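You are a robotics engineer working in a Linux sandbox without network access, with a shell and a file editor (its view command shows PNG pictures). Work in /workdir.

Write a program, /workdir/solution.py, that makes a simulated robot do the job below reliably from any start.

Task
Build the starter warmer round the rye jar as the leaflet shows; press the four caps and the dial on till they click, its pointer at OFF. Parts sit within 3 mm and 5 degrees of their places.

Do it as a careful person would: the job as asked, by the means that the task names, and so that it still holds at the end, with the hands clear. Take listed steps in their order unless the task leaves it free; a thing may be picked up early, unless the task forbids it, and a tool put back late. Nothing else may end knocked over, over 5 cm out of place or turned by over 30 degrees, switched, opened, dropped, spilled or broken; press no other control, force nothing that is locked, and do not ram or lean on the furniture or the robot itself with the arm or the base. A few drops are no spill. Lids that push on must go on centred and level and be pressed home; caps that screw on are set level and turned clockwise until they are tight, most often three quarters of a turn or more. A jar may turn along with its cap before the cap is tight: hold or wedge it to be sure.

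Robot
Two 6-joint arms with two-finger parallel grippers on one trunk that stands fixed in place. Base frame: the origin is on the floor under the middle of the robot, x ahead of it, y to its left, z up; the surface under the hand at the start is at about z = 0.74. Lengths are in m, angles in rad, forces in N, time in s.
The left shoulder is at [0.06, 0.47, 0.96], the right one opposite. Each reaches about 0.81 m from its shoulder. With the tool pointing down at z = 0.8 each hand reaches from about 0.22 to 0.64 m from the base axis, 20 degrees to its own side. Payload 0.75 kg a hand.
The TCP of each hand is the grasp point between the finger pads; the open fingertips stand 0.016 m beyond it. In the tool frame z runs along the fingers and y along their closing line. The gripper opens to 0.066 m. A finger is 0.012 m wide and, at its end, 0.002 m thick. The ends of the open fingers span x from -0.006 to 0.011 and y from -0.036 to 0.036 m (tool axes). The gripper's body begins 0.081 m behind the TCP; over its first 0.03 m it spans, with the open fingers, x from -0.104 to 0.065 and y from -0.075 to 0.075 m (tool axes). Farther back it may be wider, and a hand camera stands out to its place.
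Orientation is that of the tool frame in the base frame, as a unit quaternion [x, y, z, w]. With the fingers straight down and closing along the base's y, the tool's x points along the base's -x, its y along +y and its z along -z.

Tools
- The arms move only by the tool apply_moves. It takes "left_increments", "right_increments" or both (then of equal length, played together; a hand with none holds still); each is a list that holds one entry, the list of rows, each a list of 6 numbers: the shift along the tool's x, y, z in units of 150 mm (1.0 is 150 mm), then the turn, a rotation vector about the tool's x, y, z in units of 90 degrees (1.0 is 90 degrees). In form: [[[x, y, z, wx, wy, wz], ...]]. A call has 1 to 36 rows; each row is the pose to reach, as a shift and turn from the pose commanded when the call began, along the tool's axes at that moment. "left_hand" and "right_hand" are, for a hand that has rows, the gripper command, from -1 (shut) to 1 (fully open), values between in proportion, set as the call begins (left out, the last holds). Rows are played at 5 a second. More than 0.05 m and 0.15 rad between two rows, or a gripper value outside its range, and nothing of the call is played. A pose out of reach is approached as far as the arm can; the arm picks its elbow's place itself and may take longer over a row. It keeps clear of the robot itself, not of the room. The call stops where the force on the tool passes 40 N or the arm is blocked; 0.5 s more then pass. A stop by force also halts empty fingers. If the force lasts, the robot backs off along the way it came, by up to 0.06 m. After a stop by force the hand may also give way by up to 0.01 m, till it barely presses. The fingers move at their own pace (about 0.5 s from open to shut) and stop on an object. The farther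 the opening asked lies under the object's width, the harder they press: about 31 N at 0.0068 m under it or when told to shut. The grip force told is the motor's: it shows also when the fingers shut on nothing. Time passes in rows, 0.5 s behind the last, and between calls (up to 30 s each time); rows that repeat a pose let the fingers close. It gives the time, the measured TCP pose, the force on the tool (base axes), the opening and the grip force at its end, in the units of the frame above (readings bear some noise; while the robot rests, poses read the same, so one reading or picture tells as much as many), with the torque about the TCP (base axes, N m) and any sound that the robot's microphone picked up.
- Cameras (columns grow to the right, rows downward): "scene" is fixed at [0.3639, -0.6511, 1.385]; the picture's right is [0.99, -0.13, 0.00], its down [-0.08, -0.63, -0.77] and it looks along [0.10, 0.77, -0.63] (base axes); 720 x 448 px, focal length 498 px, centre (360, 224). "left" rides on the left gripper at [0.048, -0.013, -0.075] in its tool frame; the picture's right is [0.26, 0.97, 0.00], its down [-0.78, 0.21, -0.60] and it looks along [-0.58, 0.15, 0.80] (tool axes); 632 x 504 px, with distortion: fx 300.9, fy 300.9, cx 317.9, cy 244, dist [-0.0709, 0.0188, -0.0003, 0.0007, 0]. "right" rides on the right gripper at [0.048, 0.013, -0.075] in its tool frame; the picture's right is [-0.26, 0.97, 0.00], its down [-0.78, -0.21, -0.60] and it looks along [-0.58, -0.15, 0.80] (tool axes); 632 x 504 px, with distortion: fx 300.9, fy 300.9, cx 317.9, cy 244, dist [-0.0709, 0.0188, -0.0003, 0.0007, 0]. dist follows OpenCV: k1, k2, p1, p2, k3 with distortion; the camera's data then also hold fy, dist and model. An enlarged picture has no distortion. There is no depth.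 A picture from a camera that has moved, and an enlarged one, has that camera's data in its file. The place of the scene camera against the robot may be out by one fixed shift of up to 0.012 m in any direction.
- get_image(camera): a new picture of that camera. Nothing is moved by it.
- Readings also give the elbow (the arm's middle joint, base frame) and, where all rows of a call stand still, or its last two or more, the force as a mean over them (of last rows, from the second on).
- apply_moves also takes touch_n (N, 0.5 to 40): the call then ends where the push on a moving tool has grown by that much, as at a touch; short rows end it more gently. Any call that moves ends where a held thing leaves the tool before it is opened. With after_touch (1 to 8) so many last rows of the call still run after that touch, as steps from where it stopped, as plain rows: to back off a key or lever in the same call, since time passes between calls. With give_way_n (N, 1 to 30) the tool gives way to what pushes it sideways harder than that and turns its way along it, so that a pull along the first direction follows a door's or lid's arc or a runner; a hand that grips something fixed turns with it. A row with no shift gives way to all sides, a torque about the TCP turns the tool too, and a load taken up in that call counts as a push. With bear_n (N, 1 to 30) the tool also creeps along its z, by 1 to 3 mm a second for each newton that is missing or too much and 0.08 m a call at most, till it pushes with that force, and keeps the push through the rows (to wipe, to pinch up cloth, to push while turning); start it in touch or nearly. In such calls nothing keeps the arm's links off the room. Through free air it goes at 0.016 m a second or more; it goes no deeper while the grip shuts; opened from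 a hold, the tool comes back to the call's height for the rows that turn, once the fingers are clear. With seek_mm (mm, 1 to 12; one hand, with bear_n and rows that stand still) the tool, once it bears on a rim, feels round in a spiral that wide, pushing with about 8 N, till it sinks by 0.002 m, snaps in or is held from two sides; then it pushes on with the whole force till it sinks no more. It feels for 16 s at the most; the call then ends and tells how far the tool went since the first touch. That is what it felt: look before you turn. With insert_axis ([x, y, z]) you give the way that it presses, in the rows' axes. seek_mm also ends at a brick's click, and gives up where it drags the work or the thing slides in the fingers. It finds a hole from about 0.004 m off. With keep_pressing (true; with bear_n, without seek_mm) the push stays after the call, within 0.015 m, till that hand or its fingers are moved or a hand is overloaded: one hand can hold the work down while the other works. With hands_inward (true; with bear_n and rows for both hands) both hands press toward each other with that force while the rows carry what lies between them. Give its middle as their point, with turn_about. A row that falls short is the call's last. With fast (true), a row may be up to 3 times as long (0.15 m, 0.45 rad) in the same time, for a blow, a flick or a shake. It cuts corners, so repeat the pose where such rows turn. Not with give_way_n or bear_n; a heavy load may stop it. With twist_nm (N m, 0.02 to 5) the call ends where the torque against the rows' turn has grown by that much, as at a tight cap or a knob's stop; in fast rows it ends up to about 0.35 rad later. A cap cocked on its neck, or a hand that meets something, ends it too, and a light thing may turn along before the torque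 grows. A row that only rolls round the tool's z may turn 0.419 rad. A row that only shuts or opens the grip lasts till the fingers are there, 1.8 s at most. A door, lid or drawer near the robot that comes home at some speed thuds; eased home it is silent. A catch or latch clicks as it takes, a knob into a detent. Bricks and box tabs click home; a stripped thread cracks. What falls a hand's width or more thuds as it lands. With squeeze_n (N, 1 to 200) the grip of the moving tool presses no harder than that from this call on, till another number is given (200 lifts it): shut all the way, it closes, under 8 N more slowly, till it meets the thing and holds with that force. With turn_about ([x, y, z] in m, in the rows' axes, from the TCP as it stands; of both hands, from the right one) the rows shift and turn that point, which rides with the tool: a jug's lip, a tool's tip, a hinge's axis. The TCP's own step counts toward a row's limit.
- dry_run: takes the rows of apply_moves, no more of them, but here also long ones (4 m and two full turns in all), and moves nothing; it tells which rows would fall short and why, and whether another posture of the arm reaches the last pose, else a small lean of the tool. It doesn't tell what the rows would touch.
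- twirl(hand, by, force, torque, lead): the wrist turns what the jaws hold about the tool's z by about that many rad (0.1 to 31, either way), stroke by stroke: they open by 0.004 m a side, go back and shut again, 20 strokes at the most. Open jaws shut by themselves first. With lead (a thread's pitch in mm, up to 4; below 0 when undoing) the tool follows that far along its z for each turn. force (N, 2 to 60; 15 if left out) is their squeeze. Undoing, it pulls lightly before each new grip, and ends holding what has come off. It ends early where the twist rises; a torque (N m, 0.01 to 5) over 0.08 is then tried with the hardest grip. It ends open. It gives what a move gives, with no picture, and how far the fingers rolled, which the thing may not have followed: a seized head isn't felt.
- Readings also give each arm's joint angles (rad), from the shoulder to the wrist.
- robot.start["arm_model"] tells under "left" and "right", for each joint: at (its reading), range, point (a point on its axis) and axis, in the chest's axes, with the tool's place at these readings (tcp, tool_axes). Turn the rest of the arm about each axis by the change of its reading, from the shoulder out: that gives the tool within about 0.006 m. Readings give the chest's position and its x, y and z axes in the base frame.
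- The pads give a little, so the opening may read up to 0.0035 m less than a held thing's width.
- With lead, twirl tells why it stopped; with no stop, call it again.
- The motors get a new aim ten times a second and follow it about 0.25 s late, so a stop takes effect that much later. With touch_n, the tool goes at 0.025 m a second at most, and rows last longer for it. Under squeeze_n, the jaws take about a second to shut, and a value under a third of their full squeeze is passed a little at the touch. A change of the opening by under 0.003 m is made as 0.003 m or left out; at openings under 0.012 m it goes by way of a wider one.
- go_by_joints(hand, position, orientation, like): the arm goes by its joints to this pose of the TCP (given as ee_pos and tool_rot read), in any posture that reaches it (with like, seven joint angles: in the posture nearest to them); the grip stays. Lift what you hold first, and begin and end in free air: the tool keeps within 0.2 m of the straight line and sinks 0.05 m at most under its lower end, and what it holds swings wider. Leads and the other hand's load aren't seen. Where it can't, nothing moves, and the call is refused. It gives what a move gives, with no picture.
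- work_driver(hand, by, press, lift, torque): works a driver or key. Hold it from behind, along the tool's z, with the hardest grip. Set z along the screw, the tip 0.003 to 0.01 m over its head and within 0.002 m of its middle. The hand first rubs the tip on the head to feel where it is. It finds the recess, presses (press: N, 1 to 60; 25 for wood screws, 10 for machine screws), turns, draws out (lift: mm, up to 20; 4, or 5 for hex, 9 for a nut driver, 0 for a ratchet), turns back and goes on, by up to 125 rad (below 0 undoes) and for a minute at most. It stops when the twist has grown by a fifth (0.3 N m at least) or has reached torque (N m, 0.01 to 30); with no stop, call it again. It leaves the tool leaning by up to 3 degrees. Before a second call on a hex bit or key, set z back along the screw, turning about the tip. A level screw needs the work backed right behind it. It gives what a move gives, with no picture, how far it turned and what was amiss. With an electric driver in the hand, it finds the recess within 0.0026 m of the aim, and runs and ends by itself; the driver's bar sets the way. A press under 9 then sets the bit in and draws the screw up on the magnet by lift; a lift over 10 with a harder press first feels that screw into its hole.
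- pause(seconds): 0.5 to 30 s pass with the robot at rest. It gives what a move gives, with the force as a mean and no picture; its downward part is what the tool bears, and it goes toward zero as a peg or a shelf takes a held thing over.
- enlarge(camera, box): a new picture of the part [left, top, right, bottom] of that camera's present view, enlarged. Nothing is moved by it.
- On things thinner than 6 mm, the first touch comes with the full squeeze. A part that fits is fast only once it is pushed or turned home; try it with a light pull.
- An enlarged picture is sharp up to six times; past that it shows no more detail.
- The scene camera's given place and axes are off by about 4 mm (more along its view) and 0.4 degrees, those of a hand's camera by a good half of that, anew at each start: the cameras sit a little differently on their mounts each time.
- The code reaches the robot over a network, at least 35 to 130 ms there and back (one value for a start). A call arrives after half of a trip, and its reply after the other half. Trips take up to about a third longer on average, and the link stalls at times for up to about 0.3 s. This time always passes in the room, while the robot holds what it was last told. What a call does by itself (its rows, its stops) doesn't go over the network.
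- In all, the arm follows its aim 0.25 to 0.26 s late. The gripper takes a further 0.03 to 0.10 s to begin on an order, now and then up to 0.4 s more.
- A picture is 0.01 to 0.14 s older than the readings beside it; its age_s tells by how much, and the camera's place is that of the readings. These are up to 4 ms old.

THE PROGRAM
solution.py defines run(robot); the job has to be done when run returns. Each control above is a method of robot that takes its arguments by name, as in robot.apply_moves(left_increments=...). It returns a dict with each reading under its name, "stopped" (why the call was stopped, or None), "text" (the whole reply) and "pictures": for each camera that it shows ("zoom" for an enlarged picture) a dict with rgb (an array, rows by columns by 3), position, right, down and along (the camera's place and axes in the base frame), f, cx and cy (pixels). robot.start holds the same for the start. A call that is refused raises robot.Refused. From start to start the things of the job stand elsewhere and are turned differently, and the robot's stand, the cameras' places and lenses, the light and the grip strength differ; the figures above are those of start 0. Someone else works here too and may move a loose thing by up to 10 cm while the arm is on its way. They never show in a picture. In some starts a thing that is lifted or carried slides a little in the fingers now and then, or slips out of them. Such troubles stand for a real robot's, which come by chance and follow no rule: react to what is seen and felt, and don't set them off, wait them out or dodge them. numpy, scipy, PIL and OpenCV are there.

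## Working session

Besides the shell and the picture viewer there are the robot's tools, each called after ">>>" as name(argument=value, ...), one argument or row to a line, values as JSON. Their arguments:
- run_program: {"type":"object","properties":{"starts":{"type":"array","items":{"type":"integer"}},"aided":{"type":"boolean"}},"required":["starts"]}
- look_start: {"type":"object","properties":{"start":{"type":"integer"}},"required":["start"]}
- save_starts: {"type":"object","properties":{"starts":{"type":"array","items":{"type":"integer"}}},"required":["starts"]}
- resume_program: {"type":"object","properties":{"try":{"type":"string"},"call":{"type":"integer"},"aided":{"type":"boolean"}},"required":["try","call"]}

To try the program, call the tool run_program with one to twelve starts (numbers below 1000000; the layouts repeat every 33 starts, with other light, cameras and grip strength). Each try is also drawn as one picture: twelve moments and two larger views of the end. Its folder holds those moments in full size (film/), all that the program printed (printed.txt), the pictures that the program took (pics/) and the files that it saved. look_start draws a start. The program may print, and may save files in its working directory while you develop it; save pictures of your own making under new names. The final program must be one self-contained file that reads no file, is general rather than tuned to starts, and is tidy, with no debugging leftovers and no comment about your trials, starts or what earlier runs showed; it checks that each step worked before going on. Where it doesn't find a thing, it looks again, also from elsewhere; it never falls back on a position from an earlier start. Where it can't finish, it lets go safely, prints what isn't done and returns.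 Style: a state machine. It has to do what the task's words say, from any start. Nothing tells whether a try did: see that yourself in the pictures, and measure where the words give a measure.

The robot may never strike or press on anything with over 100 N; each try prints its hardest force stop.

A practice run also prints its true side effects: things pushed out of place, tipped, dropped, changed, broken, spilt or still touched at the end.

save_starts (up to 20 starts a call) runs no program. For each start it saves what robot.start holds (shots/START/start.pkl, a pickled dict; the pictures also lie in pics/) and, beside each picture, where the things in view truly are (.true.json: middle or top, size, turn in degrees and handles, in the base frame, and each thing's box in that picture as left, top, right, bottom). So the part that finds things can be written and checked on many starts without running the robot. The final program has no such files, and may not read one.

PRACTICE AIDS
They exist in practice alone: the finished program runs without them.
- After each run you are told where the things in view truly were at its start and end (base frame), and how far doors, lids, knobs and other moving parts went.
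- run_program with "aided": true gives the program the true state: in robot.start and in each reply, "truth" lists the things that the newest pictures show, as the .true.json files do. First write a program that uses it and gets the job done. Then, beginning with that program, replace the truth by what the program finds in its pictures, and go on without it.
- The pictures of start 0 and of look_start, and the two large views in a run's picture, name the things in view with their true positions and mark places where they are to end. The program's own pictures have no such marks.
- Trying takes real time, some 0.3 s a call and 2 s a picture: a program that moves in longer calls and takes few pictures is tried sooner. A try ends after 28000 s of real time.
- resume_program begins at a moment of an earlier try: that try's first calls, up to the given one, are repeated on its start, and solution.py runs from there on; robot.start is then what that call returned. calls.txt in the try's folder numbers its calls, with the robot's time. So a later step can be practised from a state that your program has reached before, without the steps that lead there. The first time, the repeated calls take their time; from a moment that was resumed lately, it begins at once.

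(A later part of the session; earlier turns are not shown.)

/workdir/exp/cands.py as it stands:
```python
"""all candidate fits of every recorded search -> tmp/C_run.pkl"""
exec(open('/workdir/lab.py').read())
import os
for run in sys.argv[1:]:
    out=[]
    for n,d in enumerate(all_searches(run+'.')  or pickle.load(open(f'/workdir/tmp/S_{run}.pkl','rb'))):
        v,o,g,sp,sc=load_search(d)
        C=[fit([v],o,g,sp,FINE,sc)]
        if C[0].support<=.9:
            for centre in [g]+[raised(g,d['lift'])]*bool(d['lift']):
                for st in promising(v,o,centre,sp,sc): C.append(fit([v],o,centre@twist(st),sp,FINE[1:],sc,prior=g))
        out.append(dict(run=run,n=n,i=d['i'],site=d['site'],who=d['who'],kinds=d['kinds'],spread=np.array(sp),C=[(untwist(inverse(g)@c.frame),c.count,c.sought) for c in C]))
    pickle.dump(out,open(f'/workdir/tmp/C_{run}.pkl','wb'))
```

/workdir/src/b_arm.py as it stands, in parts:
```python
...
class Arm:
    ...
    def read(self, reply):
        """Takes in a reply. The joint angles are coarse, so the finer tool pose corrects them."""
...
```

```bash
cd /workdir && while pgrep -f exp/cands.py >/dev/null; do sleep 5; done; ls tmp/C_* | wc -l; cat > tmp/v3.py <<'E'
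exec(open('/workdir/lab.py').read())
D=[d for f in sorted(_g.glob('/workdir/tmp/C_*.pkl')) for d in pickle.load(open(f,'rb'))]
print(len(D))
def old(d):
    C=d['C'];b=0
    for k,c in enumerate(C[1:],1):
        if C[b][1]/max(C[b][2],1)>.9: break
        if c[1]>max(C[b][1],1.1*C[0][1]+2): b=k
    return b
W=np.array([1,1,1,.05,.05,.05])*1e3
for d in sorted(D,key=lambda d:(d['site'],d['who'])):
    b=old(d);C=d['C']
    if b and np.linalg.norm((C[b][0]-C[0][0])*W)>1.5:
        f=lambda c:'%s %d/%d m%.0f p%.0f'%((c[0]*1e3).round().astype(int).tolist(),c[1],c[2],c[1]**2/max(c[2],1),((c[0]/d['spread'])**2).sum())
        print(d['site'][-6:],d['who'],d['run'].replace('start',''),d['i'],f(C[0]).replace(', ',','),'->',f(C[b]).replace(', ',','))
E
python3 tmp/v3.py
```

```text
28
5795
misfit heat plate 031_14 253 [0,1,2,1,0,-9] 32/72 m14 p1 -> [0,0,0,0,-1,0] 50/72 m35 p0
misfit heat plate 031_19 207 [0,0,2,0,0,1] 49/72 m33 p0 -> [0,0,-1,0,0,21] 66/72 m60 p0
misfit heat plate 032_48 373 [0,0,1,0,0,1] 33/72 m15 p0 -> [0,0,-1,0,0,1] 49/72 m33 p0
misfit jar 032_40 565 [-1,0,-1,0,-1,86] 34/54 m21 p1 -> [-2,0,-1,0,0,-98] 42/54 m33 p1
misfit pane 030_16 599 [0,-1,0,0,0,1] 24/29 m20 p0 -> [-6,-1,1,0,-1,-1] 29/47 m18 p3
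misfit pane 031_18 711 [0,0,1,0,0,19] 17/31 m9 p0 -> [-2,0,4,0,-3,18] 25/39 m16 p8
misfit pane 031_19 484 [0,0,2,0,1,17] 27/40 m18 p1 -> [1,1,5,0,1,8] 32/44 m23 p4
misfit pane 031_19 727 [0,0,2,0,0,18] 16/32 m8 p0 -> [-2,0,4,0,-3,15] 26/42 m16 p7
misfit pane 031_35 561 [-1,0,1,0,-1,2] 19/30 m12 p1 -> [0,0,0,0,0,0] 26/26 m26 p0
misfit pane 031_4 552 [0,0,0,0,0,21] 12/33 m4 p0 -> [0,1,0,0,0,-2] 29/32 m26 p0
misfit pane 032_19 786 [0,0,0,0,0,-4] 14/29 m7 p0 -> [-2,0,3,0,-4,-2] 22/38 m13 p8
misfit pane 032_36 919 [0,1,-1,0,0,-12] 15/31 m7 p0 -> [0,-1,0,0,0,-3] 30/31 m29 p0
misfit pane 032_39 876 [0,0,1,0,0,27] 17/27 m11 p0 -> [0,0,-1,0,0,-1] 23/27 m20 p0
misfit pane 032_44 968 [0,1,1,0,0,37] 13/30 m6 p1 -> [0,0,-1,0,0,-5] 27/29 m25 p0
misfit post 032_39 624 [-1,-2,0,0,0,25] 7/16 m3 p0 -> [-5,3,0,0,0,-7] 21/22 m20 p2
misfit top frame 030_12 824 [1,0,0,-36,-9,8] 89/126 m63 p2 -> [0,0,-1,-7,-3,2] 118/131 m106 p0
sight base 030_14 154 [-1,-1,0,0,0,2] 0/39 m0 p0 -> [-5,2,0,0,0,63] 5/39 m1 p3
sight base 030_16 177 [0,1,0,0,0,-11] 6/35 m1 p0 -> [9,3,0,0,0,18] 18/40 m8 p4
sight base 030_17 191 [1,0,-1,0,0,-31] 29/54 m16 p1 -> [0,-4,-1,0,0,-31] 49/54 m44 p1
sight base 031_4 135 [-2,0,0,0,0,2] 27/54 m14 p0 -> [-2,-3,0,1,0,1] 45/51 m40 p1
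sight base 031_5 230 [2,-2,0,0,0,31] 34/65 m18 p1 -> [1,-3,0,2,0,9] 53/65 m43 p1
sight base 032_38 262 [-1,-3,-1,0,1,16] 27/51 m14 p1 -> [-1,-5,0,0,1,14] 47/47 m47 p1
sight cap 031_19 875 [1,-1,-2,0,0,-1] 10/50 m2 p1 -> [1,0,-1,0,0,-3] 17/49 m6 p1
sight dial 032_19 150 [0,0,0,0,0,0] 0/94 m0 p0 -> [16,6,0,0,1,57] 9/85 m1 p13
sight pane 030_12 622 [0,0,0,1,0,-3] 31/44 m22 p0 -> [2,0,-1,3,4,3] 42/45 m39 p5
sight pane 030_17 633 [-1,0,0,-8,-2,-5] 24/52 m11 p2 -> [0,0,0,-38,1,-4] 47/52 m42 p1
sight pane 030_17 643 [-1,0,0,-6,-2,-5] 19/46 m8 p1 -> [1,0,0,-35,2,1] 38/46 m31 p2
sight pane 030_17 691 [1,0,0,16,2,-1] 25/54 m12 p2 -> [0,0,0,48,1,0] 51/56 m46 p1
sight pane 030_17 704 [0,0,0,15,-1,13] 5/46 m1 p1 -> [0,0,0,50,0,-1] 39/45 m34 p1
sight pane 030_17 750 [1,0,0,1,1,1] 42/54 m33 p1 -> [-1,0,0,1,-2,-1] 53/54 m52 p2
sight pane 031_34 481 [0,0,0,6,0,0] 35/46 m27 p0 -> [2,0,0,7,3,4] 41/46 m37 p3
sight pane 031_34 652 [1,0,0,-2,1,-7] 37/52 m26 p1 -> [-1,0,0,-2,-2,0] 51/52 m50 p1
sight pane 031_4 491 [0,0,0,0,0,-1] 20/52 m8 p0 -> [1,0,0,-31,2,-1] 47/52 m42 p2
sight pane 031_4 501 [0,0,0,-1,0,-3] 17/46 m6 p0 -> [0,0,-1,-30,1,-1] 36/44 m29 p1
sight pane 031_4 554 [0,0,0,-7,-1,-29] 0/52 m0 p2 -> [1,0,0,-57,2,4] 46/51 m41 p3
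sight pane 031_4 569 [0,0,0,-5,0,-11] 2/46 m0 p0 -> [0,0,0,-61,0,-10] 39/44 m35 p2
sight pane 031_4 618 [1,0,0,-4,1,11] 5/52 m0 p1 -> [1,0,0,-60,1,1] 32/51 m20 p2
sight pane 031_4 631 [0,0,0,0,0,4] 7/44 m1 p0 -> [1,0,0,-57,2,-5] 38/43 m34 p4
sight pane 031_4 674 [1,0,0,14,1,-14] 17/49 m6 p1 -> [1,0,0,-70,1,-2] 49/53 m45 p3
sight pane 031_4 690 [0,0,0,-8,-1,3] 3/47 m0 p0 -> [-1,0,0,-66,-1,3] 40/45 m36 p3
sight pane 031_42 785 [0,0,0,19,0,-2] 10/51 m2 p0 -> [-1,0,0,-68,-2,-1] 51/56 m46 p4
sight pane 031_42 799 [0,0,0,22,0,-5] 2/46 m0 p0 -> [0,0,0,-62,0,2] 40/45 m36 p2
sight pane 032_38 757 [0,0,0,-24,1,-22] 4/53 m0 p2 -> [-1,0,0,-56,-1,1] 48/52 m44 p2
sight pane 032_38 774 [0,0,0,-2,0,17] 0/41 m0 p1 -> [1,0,-1,-52,2,0] 38/38 m38 p3
sight pane 032_38 832 [0,0,0,-18,0,-26] 0/51 m0 p2 -> [-1,0,0,-63,-1,0] 46/51 m41 p3
sight pane 032_38 850 [0,0,0,-15,0,-1] 3/40 m0 p0 -> [1,0,-1,-57,2,0] 36/39 m33 p2
sight pane 032_38 901 [0,0,0,23,0,0] 10/50 m2 p0 -> [-1,0,0,-68,-2,-1] 51/54 m48 p3
sight pane 032_38 921 [1,0,0,-6,1,1] 2/46 m0 p1 -> [0,0,0,-70,0,-2] 40/45 m36 p2
sight pane 032_40 827 [0,0,0,-2,0,-6] 32/53 m19 p0 -> [-4,0,-1,-2,-5,-8] 46/51 m41 p17
sight pane 032_44 773 [0,0,0,-11,0,-9] 0/50 m0 p0 -> [1,0,0,-58,1,2] 50/51 m49 p2
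sight pane 032_44 786 [1,0,0,-10,1,-5] 5/44 m1 p1 -> [-2,0,0,-67,-2,14] 28/39 m20 p5
sight pane 032_45 732 [2,0,0,-27,4,-1] 15/51 m4 p7 -> [0,0,0,58,1,-4] 48/55 m42 p2
sight pane 032_46 814 [-1,0,0,-6,-1,2] 30/51 m18 p1 -> [-3,0,-1,-5,-4,6] 44/50 m39 p13
sight pane 032_46 830 [0,0,0,5,0,22] 30/45 m20 p1 -> [-2,0,-1,6,-2,22] 38/45 m32 p6
sight pane 032_46 1021 [-1,0,0,-3,-1,13] 5/51 m0 p1 -> [-1,0,0,-70,-1,-31] 30/51 m18 p5
sight pane 032_46 1036 [0,0,0,5,0,-10] 9/46 m2 p0 -> [-3,0,-1,-87,-3,-19] 20/41 m10 p11
sight pane 032_46 1047 [1,0,0,10,1,-12] 6/52 m1 p1 -> [-1,0,0,-69,-2,-10] 37/51 m27 p5
sight pane 032_46 1061 [1,0,0,1,1,-3] 5/46 m1 p1 -> [-2,0,-1,-94,-2,5] 22/43 m11 p7
sight pane 032_46 1072 [0,0,0,11,-1,2] 0/51 m0 p0 -> [1,0,0,-73,1,-18] 38/51 m28 p4
sight pane 032_46 1088 [1,0,0,-2,2,-7] 5/46 m1 p2 -> [-2,0,0,-94,-2,-27] 22/43 m11 p9
sight pane 032_46 1099 [0,0,0,5,0,1] 0/52 m0 p0 -> [-1,0,0,-76,-1,-4] 38/51 m28 p3
sight pane 032_46 1114 [0,0,0,2,0,-23] 0/46 m0 p1 -> [-1,0,0,-88,-1,-27] 23/43 m12 p6
sight pane 032_46 1125 [-1,0,0,6,-1,0] 0/52 m0 p1 -> [1,0,0,-77,1,-2] 37/51 m27 p4
sight pane 032_46 1140 [0,0,0,1,0,-2] 1/46 m0 p0 -> [-1,0,0,-85,-1,2] 21/43 m10 p3
sight pane rack 030_12 59 [0,-1,-1,1,0,1] 82/149 m45 p1 -> [1,-2,-2,-3,1,1] 100/151 m66 p3
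sight pane rack 030_12 670 [2,1,1,1,1,-7] 59/147 m24 p1 -> [2,3,-2,-2,0,-6] 114/148 m88 p2
sight pane rack 030_16 786 [0,0,-1,0,0,-2] 56/113 m28 p0 -> [0,0,-3,-4,0,-1] 100/116 m86 p4
sight pane rack 031_34 469 [-2,0,1,0,0,-21] 60/115 m31 p1 -> [-2,0,-2,3,0,-21] 79/116 m54 p2
sight pane rack 031_35 442 [-1,0,0,0,0,-21] 37/112 m12 p0 -> [-2,1,-3,3,0,-20] 77/115 m52 p4
sight pane rack 031_35 627 [0,0,-1,0,0,0] 53/108 m26 p0 -> [0,0,-3,-2,-1,0] 94/111 m80 p3
sight pane rack 031_4 491 [0,0,-2,3,0,-19] 66/115 m38 p2 -> [-3,0,-2,2,-1,-16] 91/116 m71 p2
sight pane rack 031_42 666 [0,1,0,0,0,-6] 23/147 m4 p0 -> [2,3,-2,2,2,-5] 88/154 m50 p2
sight pane rack 031_5 691 [1,0,-2,-1,-1,-6] 84/163 m43 p2 -> [2,0,-2,-1,-1,-7] 115/166 m80 p2
sight pane rack 031_6 656 [1,1,-5,-1,-1,-2] 64/136 m30 p9 -> [0,2,-2,0,0,-1] 76/134 m43 p2
sight pane rack 032_36 793 [0,1,-4,-2,-1,-7] 74/130 m42 p7 -> [0,2,-2,-1,0,-6] 84/127 m56 p2
sight pane rack 032_38 757 [0,1,-2,2,1,-5] 94/170 m52 p3 -> [3,1,-2,2,1,-6] 124/169 m91 p3
sight pane rack 032_40 827 [1,1,-2,3,0,19] 58/114 m30 p3 -> [5,1,-2,3,-1,21] 89/117 m68 p4
sight pane rack 032_44 629 [1,-1,0,-1,0,16] 9/115 m1 p0 -> [6,5,-2,2,0,8] 93/127 m68 p4
sight post 032_39 628 [3,0,-1,1,-1,61] 42/94 m19 p2 -> [5,-3,0,-1,-1,-1] 92/94 m90 p1
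sight post rack 030_15 437 [1,0,1,2,-1,-2] 57/90 m36 p0 -> [0,1,3,1,-1,-10] 76/89 m65 p3
sight post rack 031_14 410 [0,0,0,1,0,-2] 51/86 m30 p0 -> [0,2,2,-1,0,-9] 59/91 m38 p3
sight post rack 031_18 436 [1,0,0,1,-1,10] 58/90 m37 p0 -> [0,1,2,1,-1,4] 79/88 m71 p1
sight post rack 031_35 404 [2,-1,-3,1,0,20] 62/77 m50 p6 -> [1,-1,1,1,-1,7] 71/84 m60 p0
sight post rack 032_38 491 [-1,0,0,0,0,26] 22/59 m8 p0 -> [-2,0,0,0,0,-36] 61/67 m56 p1
sight post rack 032_39 583 [0,0,0,1,0,7] 55/87 m35 p0 -> [1,0,-3,0,0,-1] 69/90 m53 p4
sight post rack 032_45 561 [1,0,-3,1,0,14] 64/85 m48 p3 -> [0,0,1,0,-1,-2] 78/84 m72 p1
sight post rack 032_47 581 [0,0,-1,0,0,1] 56/89 m35 p0 -> [0,2,3,-3,0,-8] 72/97 m53 p5
sight top frame 032_44 1061 [-1,0,1,0,0,-2] 29/131 m6 p1 -> [-1,-4,3,1,1,0] 59/147 m24 p5
sight top frame 032_48 63 [1,1,0,0,0,-39] 2/103 m0 p1 -> [26,-7,0,0,0,-34] 28/67 m12 p29
sembly cap 030_16 887 [0,0,-1,1,0,-1] 43/59 m31 p0 -> [-1,-1,-4,0,0,-2] 50/62 m40 p6
sembly cap 031_34 835 [0,2,1,-1,0,-3] 43/69 m27 p1 -> [1,2,0,-1,0,-4] 68/70 m66 p1
sembly cap 031_34 868 [1,-2,2,0,1,-2] 33/74 m15 p2 -> [0,-2,-2,0,-1,-5] 65/77 m55 p2
sembly cap 031_4 790 [0,0,-1,0,0,0] 40/57 m28 p0 -> [-1,-1,-3,0,0,1] 48/58 m40 p5
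sembly cap 031_4 903 [-2,0,0,0,0,0] 18/26 m12 p0 -> [0,0,0,0,0,2] 24/26 m22 p0
sembly cap 032_19 1020 [0,0,0,0,0,0] 14/21 m9 p0 -> [6,0,0,0,1,0] 25/26 m24 p4
sembly cap 032_19 1030 [0,0,0,0,0,0] 0/42 m0 p0 -> [-6,0,0,0,0,10] 35/36 m34 p5
sembly cap 032_41 1094 [0,0,-1,0,0,0] 51/69 m38 p0 -> [-1,0,-3,0,1,-2] 62/91 m42 p4
sembly cap 032_41 1268 [0,0,0,0,0,2] 45/56 m36 p0 -> [0,0,-2,0,0,-1] 52/58 m47 p2
sembly cap 032_41 1923 [0,0,0,0,0,-1] 44/56 m35 p0 -> [0,0,-2,0,0,-3] 51/57 m46 p2
sembly cap 032_45 1127 [-1,1,-1,0,0,-2] 39/58 m26 p1 -> [2,0,-3,0,0,-2] 47/58 m38 p5
sembly cap 032_47 1128 [0,2,0,0,0,-1] 3/4 m2 p1 -> [0,8,0,-1,0,-1] 13/13 m13 p7
sembly lid 031_18 935 [0,0,0,0,0,-1] 17/26 m11 p0 -> [-2,0,0,0,0,0] 22/26 m19 p0
sembly lid 031_18 937 [0,0,-1,0,0,0] 26/37 m18 p0 -> [-2,0,-1,0,0,1] 32/37 m28 p1
sembly post 031_18 377 [0,0,-1,-1,1,3] 73/146 m36 p1 -> [-1,-2,-2,-3,2,-1] 114/146 m89 p4
sembly post 031_42 509 [0,0,-1,-2,0,4] 88/134 m58 p1 -> [2,-1,-2,-1,0,0] 100/133 m75 p3
sembly post 031_42 586 [0,0,-1,-2,1,0] 94/145 m61 p1 -> [1,0,-2,0,0,0] 112/145 m87 p2
sembly post 031_42 588 [-1,0,-1,-2,0,0] 84/127 m56 p1 -> [0,0,-2,0,0,-1] 102/126 m83 p2
sembly post 031_6 477 [1,0,-2,1,0,1] 53/99 m28 p3 -> [3,0,-2,2,0,2] 64/98 m42 p2
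sembly post 032_39 560 [0,0,-1,2,0,1] 68/98 m47 p1 -> [-1,1,-2,1,0,2] 78/98 m62 p3
sembly post 032_39 699 [0,0,0,1,-2,2] 114/177 m73 p1 -> [-2,1,-2,2,-1,1] 138/179 m106 p3
sembly post 032_39 706 [2,0,0,1,-2,0] 109/159 m75 p1 -> [0,0,-2,2,-1,-1] 128/160 m102 p2
sembly post 032_45 635 [0,0,-1,-1,1,-1] 114/157 m83 p1 -> [1,0,-2,0,-1,-4] 131/157 m109 p2
sembly top frame 031_19 748 [0,0,0,0,0,0] 9/38 m2 p0 -> [-1,-10,1,0,-1,-7] 12/23 m6 p12
sembly top frame 031_19 750 [0,0,0,0,0,1] 5/20 m1 p0 -> [-5,-5,0,0,0,-4] 9/15 m5 p6
sembly top frame 032_19 811 [0,0,0,0,0,0] 7/31 m2 p0 -> [0,-10,1,0,-1,-7] 10/20 m5 p12
sembly top frame 032_19 815 [0,1,0,0,0,1] 6/26 m1 p0 -> [-1,-2,0,0,0,-1] 9/22 m4 p1
sembly top frame 032_38 1005 [0,1,0,0,0,2] 19/39 m9 p0 -> [0,5,0,0,0,3] 23/43 m12 p3
sembly top frame 032_44 999 [0,0,0,0,0,1] 32/81 m13 p0 -> [11,0,0,1,1,-3] 41/64 m26 p14
sembly top frame 032_44 1046 [1,0,0,0,0,2] 41/84 m20 p0 -> [-9,0,0,-1,0,4] 49/98 m24 p9
t_load heat plate 030_12 316 [0,0,0,3,0,-2] 19/58 m6 p0 -> [4,1,5,-1,-8,1] 27/61 m12 p4
t_load heat plate 032_45 356 [0,0,0,-4,4,3] 19/58 m6 p0 -> [4,1,6,2,-14,-1] 26/61 m11 p6
t_load pane 030_16 616 [0,0,2,4,-1,9] 41/75 m22 p1 -> [2,0,3,3,35,2] 54/78 m37 p2
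t_load pane 031_19 439 [0,0,0,-4,-1,0] 53/74 m38 p0 -> [0,0,1,-3,45,-2] 61/74 m50 p1
t_load pane 031_19 503 [0,0,3,2,-22,0] 50/76 m33 p1 -> [-3,0,4,1,-12,2] 63/73 m54 p2
t_load pane 031_35 518 [-1,0,-2,4,-48,5] 49/72 m33 p2 -> [0,0,-1,3,-4,-1] 57/66 m49 p0
t_load pane 031_5 796 [1,0,-2,2,0,3] 47/76 m29 p0 -> [-2,0,-2,3,-30,7] 63/74 m54 p2
t_load pane 032_19 591 [-1,0,-3,15,-1,2] 41/71 m24 p3 -> [0,0,8,2,-8,-2] 70/76 m64 p4
t_load pane 032_36 867 [0,0,-1,1,26,-1] 46/74 m29 p0 -> [0,0,-1,1,-8,5] 53/74 m38 p0
t_load pane 032_39 818 [0,0,0,3,-33,3] 56/72 m44 p1 -> [0,0,1,3,-2,0] 66/73 m60 p0
t_load pane 032_44 790 [2,0,-2,2,-21,0] 54/73 m40 p1 -> [2,0,0,3,-6,1] 67/73 m61 p1
t_load pane 032_44 800 [0,0,0,0,-13,0] 46/75 m28 p0 -> [2,0,1,-2,104,-10] 65/75 m56 p6
t_load pane 032_44 846 [0,0,-2,0,27,0] 38/75 m19 p0 -> [-3,0,-1,3,-23,6] 58/72 m47 p1
t_load pane 032_44 910 [0,0,-1,2,4,-4] 52/73 m37 p0 -> [3,0,2,1,118,-12] 66/75 m58 p8
t_load pane 032_44 917 [0,0,0,1,23,-9] 48/75 m31 p1 -> [-1,0,-1,1,-38,-3] 57/74 m44 p1
t_load pane 032_44 927 [0,0,0,1,-8,2] 54/73 m40 p0 -> [2,0,3,0,112,-10] 65/75 m56 p7
t_load pane 032_46 642 [0,0,-1,1,-5,-1] 50/74 m34 p0 -> [-3,0,1,1,136,-10] 58/71 m47 p9
t_load pane 032_46 647 [1,0,0,1,-1,-4] 40/71 m23 p0 -> [7,0,2,1,96,-14] 64/78 m53 p9
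t_load pane 032_46 723 [-1,0,2,2,16,-7] 39/76 m20 p1 -> [1,0,1,2,12,-9] 51/78 m33 p1
t_load pane 032_46 834 [-1,0,-1,0,-31,-5] 33/71 m15 p1 -> [-3,0,-3,2,-74,-4] 41/70 m24 p4
t_load pane 032_46 840 [0,0,-1,3,-18,-7] 33/68 m16 p1 -> [-5,0,1,0,141,-7] 45/65 m31 p10
t_load pane 032_46 902 [-1,0,4,-2,27,-3] 22/63 m8 p2 -> [6,-1,11,-1,86,-12] 40/74 m22 p18
t_load pane 032_46 930 [-1,0,0,2,20,-1] 16/72 m4 p0 -> [5,-1,10,-3,-89,-19] 31/78 m12 p23
t_load pane 032_46 953 [1,0,-2,-2,-1,-1] 33/81 m13 p0 -> [-2,-1,4,-2,40,-10] 41/81 m21 p5
t_load pane 032_46 992 [1,0,1,-5,-10,-3] 19/80 m5 p1 -> [2,-1,7,3,50,-23] 27/84 m9 p15
t_load pane 032_48 871 [0,0,-1,1,12,-1] 51/73 m36 p0 -> [4,0,2,-1,164,-12] 62/78 m49 p14
t_load pane 032_48 879 [0,0,0,1,-7,-7] 30/78 m12 p1 -> [-3,0,-1,4,-64,-2] 49/75 m32 p3
t_load pane 032_48 913 [1,0,1,2,9,-4] 48/77 m30 p0 -> [-1,0,-3,0,-151,15] 56/74 m42 p12
t_load pane 032_48 927 [0,0,0,-3,-40,-2] 56/74 m42 p1 -> [1,0,-1,-3,-83,2] 64/76 m54 p3
t_load post 031_19 279 [-1,0,1,3,8,3] 78/113 m54 p0 -> [0,0,4,0,-4,5] 95/113 m80 p2
t_load post 032_39 513 [0,-1,-1,-5,-6,-4] 84/113 m62 p1 -> [0,0,2,-5,-11,-10] 103/113 m94 p1
t_load post 032_45 489 [0,-1,-2,3,-11,23] 76/113 m51 p1 -> [0,0,3,0,-11,-14] 94/113 m78 p2
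t_load top frame 032_44 1035 [1,0,1,-5,-10,-2] 20/43 m9 p0 -> [1,0,4,7,-27,0] 26/47 m14 p3
t_load top frame 032_44 1046 [0,0,1,3,-14,-2] 21/48 m9 p0 -> [0,0,9,22,1,-4] 32/59 m17 p10
```

```bash
cd /workdir && wc -l src/*.py && cat src/a_head.py src/b_arm.py
```

```text
   202 src/a_head.py
   274 src/b_arm.py
   308 src/c_view.py
   339 src/d_parts.py
   292 src/e_bench.py
   305 src/f_plan.py
   220 src/g_hands.py
   241 src/h_job.py
  2181 total
"""Builds the starter warmer round the rye jar, in the leaflet's order.

Lengths are in metres and angles in radians. A pose is a 4 x 4 matrix in the robot's base frame.
"""
import itertools
import re
from dataclasses import dataclass
from functools import lru_cache

import cv2
import numpy as np
from scipy.optimize import least_squares
from scipy.spatial import ConvexHull
from scipy.spatial.transform import Rotation

cv2.setNumThreads(1)

MM = 0.001
DEG = np.pi / 180
UP = np.array([0.0, 0.0, 1.0])
TABLE = 0.74


class Setback(Exception):
    """A step did not work; the state machine decides whether to try it again."""


class Lost(Setback):
    """A thing is not where it was taken to be."""

    def __init__(self, thing, how):
        super().__init__(f"the {thing.name} {how}")
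        self.thing = thing


# ---------------------------------------------------------------- poses

def rot(vector):
    return cv2.Rodrigues(np.asarray(vector, float))[0]


def rotvec(matrix):
    return Rotation.from_matrix(matrix).as_rotvec()


def pose(turn=np.eye(3), place=(0, 0, 0)):
    result = np.eye(4)
    result[:3, :3], result[:3, 3] = turn, place
    return result


def flat(x=0.0, y=0.0, z=0.0, yaw=0.0):
    return pose(rot([0, 0, yaw]), (x, y, z))


def inverse(frame):
    return pose(frame[:3, :3].T, -frame[:3, :3].T @ frame[:3, 3])


def twist(six):
    return pose(rot(six[3:]), six[:3])


def untwist(frame):
    return np.r_[frame[:3, 3], rotvec(frame[:3, :3])]


def carry(frame, points):
    return np.asarray(points) @ frame[:3, :3].T + frame[:3, 3]


def raised(frame, height):
    return flat(z=height) @ frame


def yaw_of(frame):
    return np.arctan2(frame[1, 0] - frame[0, 1], frame[0, 0] + frame[1, 1])


def level(frame, z=None):
    """A pose without its lean, at its own height or another."""
    return flat(*frame[:2, 3], frame[2, 3] if z is None else z, yaw_of(frame))


def lean_of(frame):
    return np.arccos(np.clip(frame[2, 2], -1, 1))


def wrap(angle, period=2 * np.pi):
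    return (angle + period / 2) % period - period / 2


def unit(vectors):
    return vectors / (np.linalg.norm(vectors, axis=-1, keepdims=True) + 1e-12)


def apart(a, b):
    """Distance between two poses, seen from above."""
    return np.linalg.norm(a[:2, 3] - b[:2, 3])


def pointing_down(place, yaw, tilt=0.0):
    """Tool pose whose camera faces along yaw; tilt swings the fingers that way too."""
    return pose(rot([0, 0, yaw]) @ np.diag([-1.0, 1.0, -1.0]) @ rot([0, -tilt, 0]), place)


# ---------------------------------------------------------------- solids

class Solid:
    """A convex body that can stand in the way of the hand or of a line of sight."""

    def __init__(self, corners):
        self.corners = np.asarray(corners, float)
        self.planes = np.unique(ConvexHull(self.corners).equations.round(7), axis=0)

    def at(self, frame):
        moved = object.__new__(Solid)
        normals = self.planes[:, :3] @ frame[:3, :3].T
        moved.corners = carry(frame, self.corners)
        moved.planes = np.c_[normals, self.planes[:, 3] - normals @ frame[:3, 3]]
        return moved

    def gap(self, points):
        """How far each point lies outside, at the least."""
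        return (points @ self.planes[:, :3].T + self.planes[:, 3]).max(-1)

    def skin(self, spacing=0.008):
        """Points over its surface."""
        triangles = self.corners[ConvexHull(self.corners).simplices]
        count = int(np.linalg.norm(np.ptp(self.corners, axis=0)) / spacing) + 1
        shares = np.array([(a, b, count - a - b) for a in range(count + 1) for b in range(count + 1 - a)]) / count
        points = (shares @ triangles).reshape(-1, 3)
        return np.vstack([self.corners, points[np.unique((points / spacing).round(), axis=0, return_index=True)[1]]])

    def hides(self, eye, points, margin):
        normals, start = self.planes[:, :3], self.planes[:, :3] @ eye + self.planes[:, 3] - margin
        rate = (points - eye) @ normals.T
        cross = -start / np.where(abs(rate) < 1e-12, 1e-12, rate)
        enter = np.where(rate < 0, cross, 0).max(-1)
        leave = np.where(rate >= 0, cross, 1).min(-1)
        return np.maximum(enter, 0) < np.minimum(leave, 1)


class Shape:
    """A convex body as a camera sees it against its background."""

    def __init__(self, corners):
        hull = ConvexHull(corners)
        pairs = np.array([(face, other, *np.delete(hull.simplices[face], k)) for face, others in enumerate(hull.neighbors)
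                          for k, other in enumerate(others) if other > face])
        self.planes, self.ends, self.middle = hull.equations[pairs[:, :2]], corners[pairs[:, 2:]], corners.mean(0)

    def silhouette(self, eye, spacing=0.002, graze=0.0):
        """Rows of point and tangent along the rim, with the body on the left, less the faces that the eye grazes."""
        facing = self.planes @ np.r_[eye, 1] > graze
        ends = self.ends[facing[:, 0] != facing[:, 1]]
        backward = (np.cross(ends[:, 1] - ends[:, 0], self.middle - ends[:, 0]) * (eye - ends[:, 0])).sum(1) < 0
        ends[backward] = ends[backward, ::-1]
        return np.vstack([np.zeros((0, 6))] + [segment(a, b, max(1, round(np.linalg.norm(b - a) / spacing))) for a, b in ends])


def block(x0, x1, y0, y1, z0, z1):
    return Solid([(x, y, z) for x in (x0, x1) for y in (y0, y1) for z in (z0, z1)])


def slab(half_x, half_y, z0, z1):
    return block(-half_x, half_x, -half_y, half_y, z0, z1)


def lathe(*profile, facets=48):
    """The corners of a round body, from pairs of radius and height."""
    return np.vstack([arc(radius, z, facets)[:, :3] for radius, z in profile])


def drum(radius, z0, z1):
    return Solid(lathe((radius, z0), (radius, z1), facets=16))


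def segment(start, end, count):
    """Rows of point and tangent along a line."""
    start, end = np.array(start, float), np.array(end, float)
    shares = (np.arange(count)[:, None] + 0.5) / count
    return np.c_[start + shares * (end - start), np.tile(unit(end - start), (count, 1))]


def rectangle(x0, x1, y0, y1, z, trim, spacing):
    """Rows along the sides of a level rectangle without its corners, anticlockwise from above."""
    sides = (((x0 + trim, y0), (x1 - trim, y0)), ((x1, y0 + trim), (x1, y1 - trim)),
             ((x1 - trim, y1), (x0 + trim, y1)), ((x0, y1 - trim), (x0, y0 + trim)))
    return np.vstack([segment((*a, z), (*b, z), max(2, round(np.hypot(*np.subtract(a, b)) / spacing)))
                      for a, b in sides])


def square(half, z, trim, spacing, x=0.0, y=0.0):
    return rectangle(x - half, x + half, y - half, y + half, z, trim, spacing)


def arc(radius, z, count=48, x=0.0, y=0.0):
    """Rows round a level circle, anticlockwise from above."""
    turns = 2 * np.pi * (np.arange(count) + 0.5) / count
    cos, sin = np.cos(turns), np.sin(turns)
    return np.c_[x + radius * cos, y + radius * sin, np.full(count, z), -sin, cos, np.zeros(count)]


# ---------------------------------------------------------------- arms

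UPPER_ARM = np.array([0.05955, 0.0, 0.3])
FOREARM = 0.3
HAND = 0.1998
FINGERTIP = 0.016
WIDEST = 0.066
LOWEST_JOINTS = np.array([-2.9, -1.6, 0.45, -2.6, 0.3, -2.9])
HIGHEST_JOINTS = np.array([2.9, 1.19, 2.9, 2.6, 2.1, 2.9])
ROW_SHIFT, ROW_TURN, MOST_ROWS = 0.045, 0.14, 36
STIFFNESS = np.array([43, 265, 227, 78, 37, 10])  # of the joints, in N m per radian
FRICTION = 2.5  # the upward force, in newtons, that a hand reads as it sinks freely
TOUCH = 5.0  # the rise in force, in newtons, that tells of a touch
ERRORS = np.array([0.012] * 3 + [0.05] * 3 + [0.002] * 3 + [0.004] * 3 + [0.003, 0.003, 0.0015, 0.005, 0.005])
PAD = np.array([(x, 0, z) for z in np.linspace(-0.016, FINGERTIP, 33) for x in np.linspace(-0.002, 0.009, 12)])


def finger(sign, opening):
    """One finger in the tool frame, as rings of (z, x from, x to, thickness)."""
    rings = ((FINGERTIP, -0.003, 0.009, 0.002), (-0.016, -0.007, 0.018, 0.012), (-0.052, -0.013, 0.03, 0.02),
             (-0.081, -0.016, 0.03, 0.024))
    return np.array([(x, sign * (opening / 2 + y), z) for z, x0, x1, thick in rings for x in (x0, x1)
                     for y in (0, thick)])


@lru_cache(maxsize=None)
def hand_balls(opening):
    """The fingers, the gripper's body, its camera and the wrist as balls (x, y, z, radius) in the tool frame."""
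    fingers = []
    for sign in (-1, 1):
        rings = finger(sign, opening).reshape(-1, 4, 3)
        rings = np.concatenate([rings, (rings[:, :2] + rings[:, 2:]) / 2], 1)
        fingers += [near + share * (far - near) for near, far in zip(rings, rings[1:]) for share in np.arange(5) / 5]
    body = [(x, y, -0.089) for x in np.linspace(-0.04, 0.04, 7) for y in np.linspace(-0.069, 0.069, 11)]
    bracket = [(x, y, -0.095) for x in np.linspace(-0.098, -0.055, 4) for y in np.linspace(-0.026, 0.026, 5)]
    camera = [(x, y, z) for x, z in ((0.042, -0.074), (0.059, -0.084), (0.059, -0.1), (0.059, -0.116))
              for y in np.linspace(-0.026, 0.026, 5)]
    wrist = [(x, y, z) for z in np.linspace(-0.125, -0.225, 6) for x in (-0.025, 0.025) for y in (-0.025, 0.025)]
    return np.vstack([balls(np.vstack(fingers), 0), balls(body + bracket + camera, 0.011), balls(wrist, 0.025)])


def balls(centres, radius):
    return np.c_[centres, np.full(len(centres), radius)]


class Arm:
    """One arm: its kinematics with the encoder errors taken out, and moves that allow for its friction."""

    def __init__(self, robot, name):
        self.robot, self.name = robot, name
        self.side = side = 1 if name == "left" else -1
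        self.shoulder = np.array([0.06, 0.47 * side, 0.96])
        self.axes = np.array([[0, 0, -side], [0, 1, 0], [0, 1, 0], [0, 0, -side], [0, 1, 0], [0, 0, -side]], float)
        self.links = np.array([self.shoulder, (0, 0, 0), UPPER_ARM, (0, 0, FOREARM), (0, 0, 0), (0, 0, 0)])
        lens = [[0.2561 * side, 0.9666, 0], [-0.7757, 0.2055 * side, -0.5966], [-0.5768, 0.1528 * side, 0.8025]]
        self.drawn_mount = pose(rot(rotvec(np.transpose(lens))), (0.0478, -0.0128 * side, -0.0747))
        self.correct(np.zeros(len(ERRORS)))
        # A joint starts to move once its aim leads its reading by more than this band.
        self.band = np.array([[-1.8, -28, -4, 3 * side - 1.5, -8, -2.5], [1.8, 6, 10, 3 * side + 1.5, 0, 2.5]]) / 1000
        self.load, self.hold = None, None  # what it holds, and the tool's pose in that thing's frame
        self.clicked = False  # whether the last sound was of something snapping home
        self.wood = WOOD  # how this arm's camera shows the table
        self.read(robot.start)
        self.aim = self.joints  # what the joints were last told

    def correct(self, errors):
        """Takes on estimates of the encoder offsets and of how the camera and the shoulder are seated."""
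        self.errors, self.offsets = errors, errors[:6]
        self.mount = self.drawn_mount @ twist(errors[6:12])
        self.root = flat(*self.shoulder) @ twist(np.r_[errors[12:], 0]) @ flat(*-self.shoulder)

    def chain(self, joints):
        frame, frames = np.eye(4), []
        for axis, link, angle in zip(self.axes, self.links, joints):
            frame = frame @ pose(rot(axis * angle), link)
            frames.append(frame)
        return np.array(frames), frame @ flat(z=HAND)

    def forward(self, joints):
        return self.chain(joints)[1]

    def jacobian(self, joints):
        frames, tool = self.chain(joints)
        axes = np.einsum("nij,nj->ni", frames[:, :3, :3], self.axes)
        return np.r_[np.cross(axes, tool[:3, 3] - frames[:, :3, 3]).T, axes.T]

    def solve(self, tool):
        """The joint readings that put the tool truly at this pose, or None where it is out of reach."""
        tool = inverse(self.root) @ tool
        wrist = tool[:3, 3] - HAND * tool[:3, 2] - self.shoulder
        upper, crook = np.linalg.norm(UPPER_ARM), np.arctan2(UPPER_ARM[0], UPPER_ARM[2])
        cosine = (wrist @ wrist - upper ** 2 - FOREARM ** 2) / (2 * upper * FOREARM)
        if abs(cosine) > 1:
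            return None
        bend, bearing = np.arccos(cosine), np.arctan2(wrist[1], wrist[0])
        lift = np.arctan2(np.hypot(*wrist[:2]), wrist[2]) - np.arctan2(FOREARM * np.sin(bend), upper + FOREARM * cosine)
        rest = (rot([0, 0, bearing]) @ rot([0, lift + bend, 0])).T @ tool[:3, :3]
        joints = np.array([-self.side * bearing, lift - crook, bend + crook,
                           -self.side * np.arctan2(rest[1, 2], rest[0, 2]), np.arccos(np.clip(rest[2, 2], -1, 1)),
                           -self.side * np.arctan2(rest[2, 1], -rest[2, 0])]) - self.offsets
        return joints if (joints > LOWEST_JOINTS).all() and (joints < HIGHEST_JOINTS).all() else None

    def drawn_in(self, tool, most=0.3):
        """Joint readings for the nearest pose toward the shoulder that is within reach, or None."""
        inward = unit(self.shoulder[:2] - tool[:2, 3])
        for distance in np.arange(0, most, 0.004):
            joints = self.solve(flat(*inward * distance) @ tool)
            if joints is not None:
                return joints

    def bulk(self, joints, hand):
        """Where the hand's balls, and those of the forearm, lie at these readings."""
        frames, tool = self.chain(joints + self.offsets)
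        forearm = np.linspace(frames[2, :3, 3], frames[3, :3, 3], 12)
        return np.vstack([balls(carry(self.root @ tool, hand[:, :3]), hand[:, 3]), balls(carry(self.root, forearm), 0.04)])

    def read(self, reply):
        """Takes in a reply. The joint angles are coarse, so the finer tool pose corrects them."""
        coarse = np.delete(reply[self.name + "_joint angles"], 2)
        tool, slope = self.forward(coarse), self.jacobian(coarse)
        turn = Rotation.from_quat(reply[self.name + "_tool_rot"]).as_matrix()
        miss = np.r_[reply[self.name + "_ee_pos"] - tool[:3, 3], rotvec(turn @ tool[:3, :3].T)]
        noise = np.diag([0.1] * 3 + [0.7] * 3) ** 2 / 0.6 ** 2
        self.joints = coarse + slope.T @ np.linalg.solve(slope @ slope.T + noise, miss)
        self.opening = reply[self.name + "_opening"]
        self.force = np.array(reply[self.name + "_wrist_force"])

    def tool_at(self, joints):
        return self.root @ self.forward(joints + self.offsets)

    @property
    def tool(self):
        return self.tool_at(self.joints)

    def bearing(self, place):
        return np.arctan2(place[1] - self.shoulder[1], place[0] - self.shoulder[0])

    def play(self, aims, opening=None, touching=False, **options):
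        """Plays rows given as joint aims. In free air, the joints that slid tell where the aim truly lies."""
        start, before = self.aim, self.joints
        origin = inverse(self.forward(start))
        units = np.array([0.15] * 3 + [np.pi / 2] * 3)
        options[self.name + "_increments"] = [[(untwist(origin @ self.forward(aim)) / units).tolist() for aim in aims]]
        if opening is not None:
            options[self.name + "_hand"] = float(np.clip(2 * opening / WIDEST - 1, -1, 1))
        reply = self.robot.apply_moves(**options)
        self.read(reply)
        for sound in re.findall(r"\b(snap|click|pop)", " ".join(re.findall("heard.*", reply["text"]))):
            self.clicked = sound != "pop"
        self.aim = self.joints if reply["stopped"] else aims[-1]
        if "out of reach" in reply["text"]:
            self.aim = self.joints + np.clip(self.aim - self.joints, *self.band)
        if not touching:
            lead = self.aim - self.joints
            last_leg = np.sign(aims[-1] - ([start] + list(aims))[-min(len(aims) + 1, 6)])
            slid = ((self.joints - before) * last_leg > 0.01) & (not reply["stopped"])
            self.aim = self.aim + 0.6 * (np.where(slid, self.edge(last_leg), np.clip(lead, *self.band)) - lead)
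        return reply

    def edge(self, way):
        """The leads at which the joints are about to move, each one way (1), the other (-1) or not at all (0)."""
        return self.band.mean(0) + way * (self.band[1] - self.band[0]) / 2

    def aims_along(self, path):
        """Joint aims that make the readings follow a path, with each joint's dead band taken up."""
        aims, previous, lead = [], self.joints, np.clip(self.aim - self.joints, *self.band)
        for joints in path:
            share = np.clip((joints - previous) / 0.001, -1, 1)
            share = np.where(abs(share) < 0.3, 0, share)
            lead = lead + abs(share) * (self.edge(np.sign(share)) - lead)
            aims.append(joints + lead)
            previous = joints
        return aims

    def drive(self, aims, rest=0, **options):
        """Plays joint aims, cut into rows and calls of lawful size; a stop ends it and is left to the caller."""
        rows, previous = [], self.aim
        for aim in aims:
            steps = np.array([self.jacobian(joints) @ (aim - previous) for joints in np.linspace(previous, aim, 4)])
            count = int((np.linalg.norm(steps.reshape(-1, 2, 3), axis=2) / [ROW_SHIFT, ROW_TURN]).max()) + 1
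            rows += [previous + (aim - previous) * (k + 1) / count for k in range(count)]
            previous = aim
        rows += rows[-1:] * rest
        for first in range(0, len(rows), MOST_ROWS):
            reply = self.play(rows[first:first + MOST_ROWS], **options)
            if reply["stopped"]:
                break
        return reply

    def line(self, start, goal, stride=0.035):
        """Joint readings along a straight line between two tool poses, or None where it leaves the reach."""
        shift, turn = goal[:3, 3] - start[:3, 3], rotvec(goal[:3, :3] @ start[:3, :3].T)
        count = int(max(np.linalg.norm(shift) / stride, np.linalg.norm(turn) / 0.12)) + 1
        path = [self.solve(pose(rot(turn * k / count) @ start[:3, :3], start[:3, 3] + shift * k / count))
                for k in range(1, count + 1)]
        if any(joints is None for joints in path) or (abs(np.diff(path, axis=0)) > 1).any():
            return None
        return path

    def shift(self, goal, stride=0.035, **options):
        """Takes the tool along a straight line."""
        path = self.line(self.tool, goal, stride)
        if path is None or abs(path[0] - self.joints).max() > 1:
            raise Setback(f"the {self.name} arm cannot reach {goal[:3, 3].round(3)}")
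        self.pursue(path, **options)

    def pursue(self, path, **options):
        """Goes along a path of joint readings on which nothing should stop it."""
        stopped = self.drive(self.aims_along(path), **options)["stopped"]
        if stopped:
            raise Setback(f"the {self.name} arm was stopped: {stopped}")

    def glide(self, goal, point, gate=0.0, step=0.002):
        """Eases a point of the tool down to its goal, steering it sideways; it lingers at the gate's height till in line.

        Returns how far it ends over the goal: it stops higher where it bears on something.
        """
        lead = np.clip(self.aim - self.joints, *self.band)
        unloaded, behind, waits = max(self.force[2], FRICTION), 0.0, 0
        miss = carry(self.tool, point) - carry(goal, point)
        while miss[2] > 0.0005 and behind < 0.009 and self.force[2] < unloaded + TOUCH:
            inside = miss[2] < gate - 0.006
            pace = 0.5 if gate and abs(miss[2] - gate) < 0.003 else 1 + (inside and miss[2] > 0.01)
            down = min(step * pace, miss[2] + 0.0005)
            if 0 < miss[2] - gate < 2 * step and np.hypot(*miss[:2]) > 0.0007 and waits < 6:
                down, waits = 0.0003, waits + 1
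            here, lower = self.solve(raised(goal, miss[2])), self.solve(raised(goal, miss[2] - down))
            if here is None or lower is None:
                raise Setback(f"the {self.name} arm cannot reach {goal[:3, 3].round(3)}")
            slope = self.jacobian(self.joints + self.offsets)
            slope = slope[:3] + np.cross(slope[3:].T, self.tool[:3, :3] @ point).T
            move = lower - here
            move[[0, 4]] -= (0.05 if inside else 0.5) * np.linalg.solve(slope[:2, [0, 4]], np.clip(miss[:2], -0.004, 0.004))
            way = np.sign(move) * (abs(move) > 0.0004)
            taken_up = np.where(way * (self.edge(0.6 * way) - lead) > 0, self.edge(0.6 * way) - lead, 0)
            lead = lead + taken_up
            stopped = self.drive([self.aim + taken_up + move], touching=True)["stopped"]
            before, miss = miss, carry(self.tool, point) - carry(goal, point)
            behind = np.inf if stopped else max(0.0, 0.8 * behind + down - (before[2] - miss[2]))
            self.robot.note("glide", miss * 1e3, self.force)
        return miss[2]

    def bear(self, *forces):
        """Presses straight down with each of some forces in turn, till something clicks."""
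        anchor, levers = self.joints, -self.jacobian(self.joints + self.offsets)[2]
        for force in forces:
            aim = anchor + self.edge(np.clip(force * levers, -1, 1)) + force * levers / STIFFNESS
            stopped = self.drive(np.linspace(self.aim, aim, 4)[1:], touching=True)["stopped"]
            self.robot.note("bear", force, self.force, (self.tool[:3, 3] - self.tool_at(anchor)[:3, 3]) * 1e3)
            if stopped or self.clicked:
                break

    def seek(self):
        """Bears down lightly and feels round till the held part sinks into its place, or is held from two sides."""
        self.play([self.aim], touching=True, bear_n=8, seek_mm=4, insert_axis=(-self.tool[2, :3]).tolist())
        self.grip(None)

    def grip(self, opening):
        """Opens or shuts the fingers, or leaves them, while the joints rest in the middle of their dead bands."""
        self.drive([self.joints + self.edge(0)], rest=3, opening=opening, touching=True)

    def has_hold(self):
        """Whether its load is still between the fingers."""
        return self.opening > max(self.load.width - 0.006, 0.0007)

    def looking(self, eye, target, yaw):
        """Tool pose that shows the target above the fingers, from a camera at eye that faces along yaw."""
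        sight = self.mount[:3, :3] @ unit(np.array([0.0, -0.42, 1.0]))
        level, wanted = pointing_down((0, 0, 0), yaw)[:3, :3], unit(np.subtract(target, eye))
        axis = np.cross(level @ sight, wanted)
        turn = rot(unit(axis) * np.arctan2(np.linalg.norm(axis), wanted @ level @ sight)) @ level
        return pose(turn, eye - turn @ self.mount[:3, 3])
```

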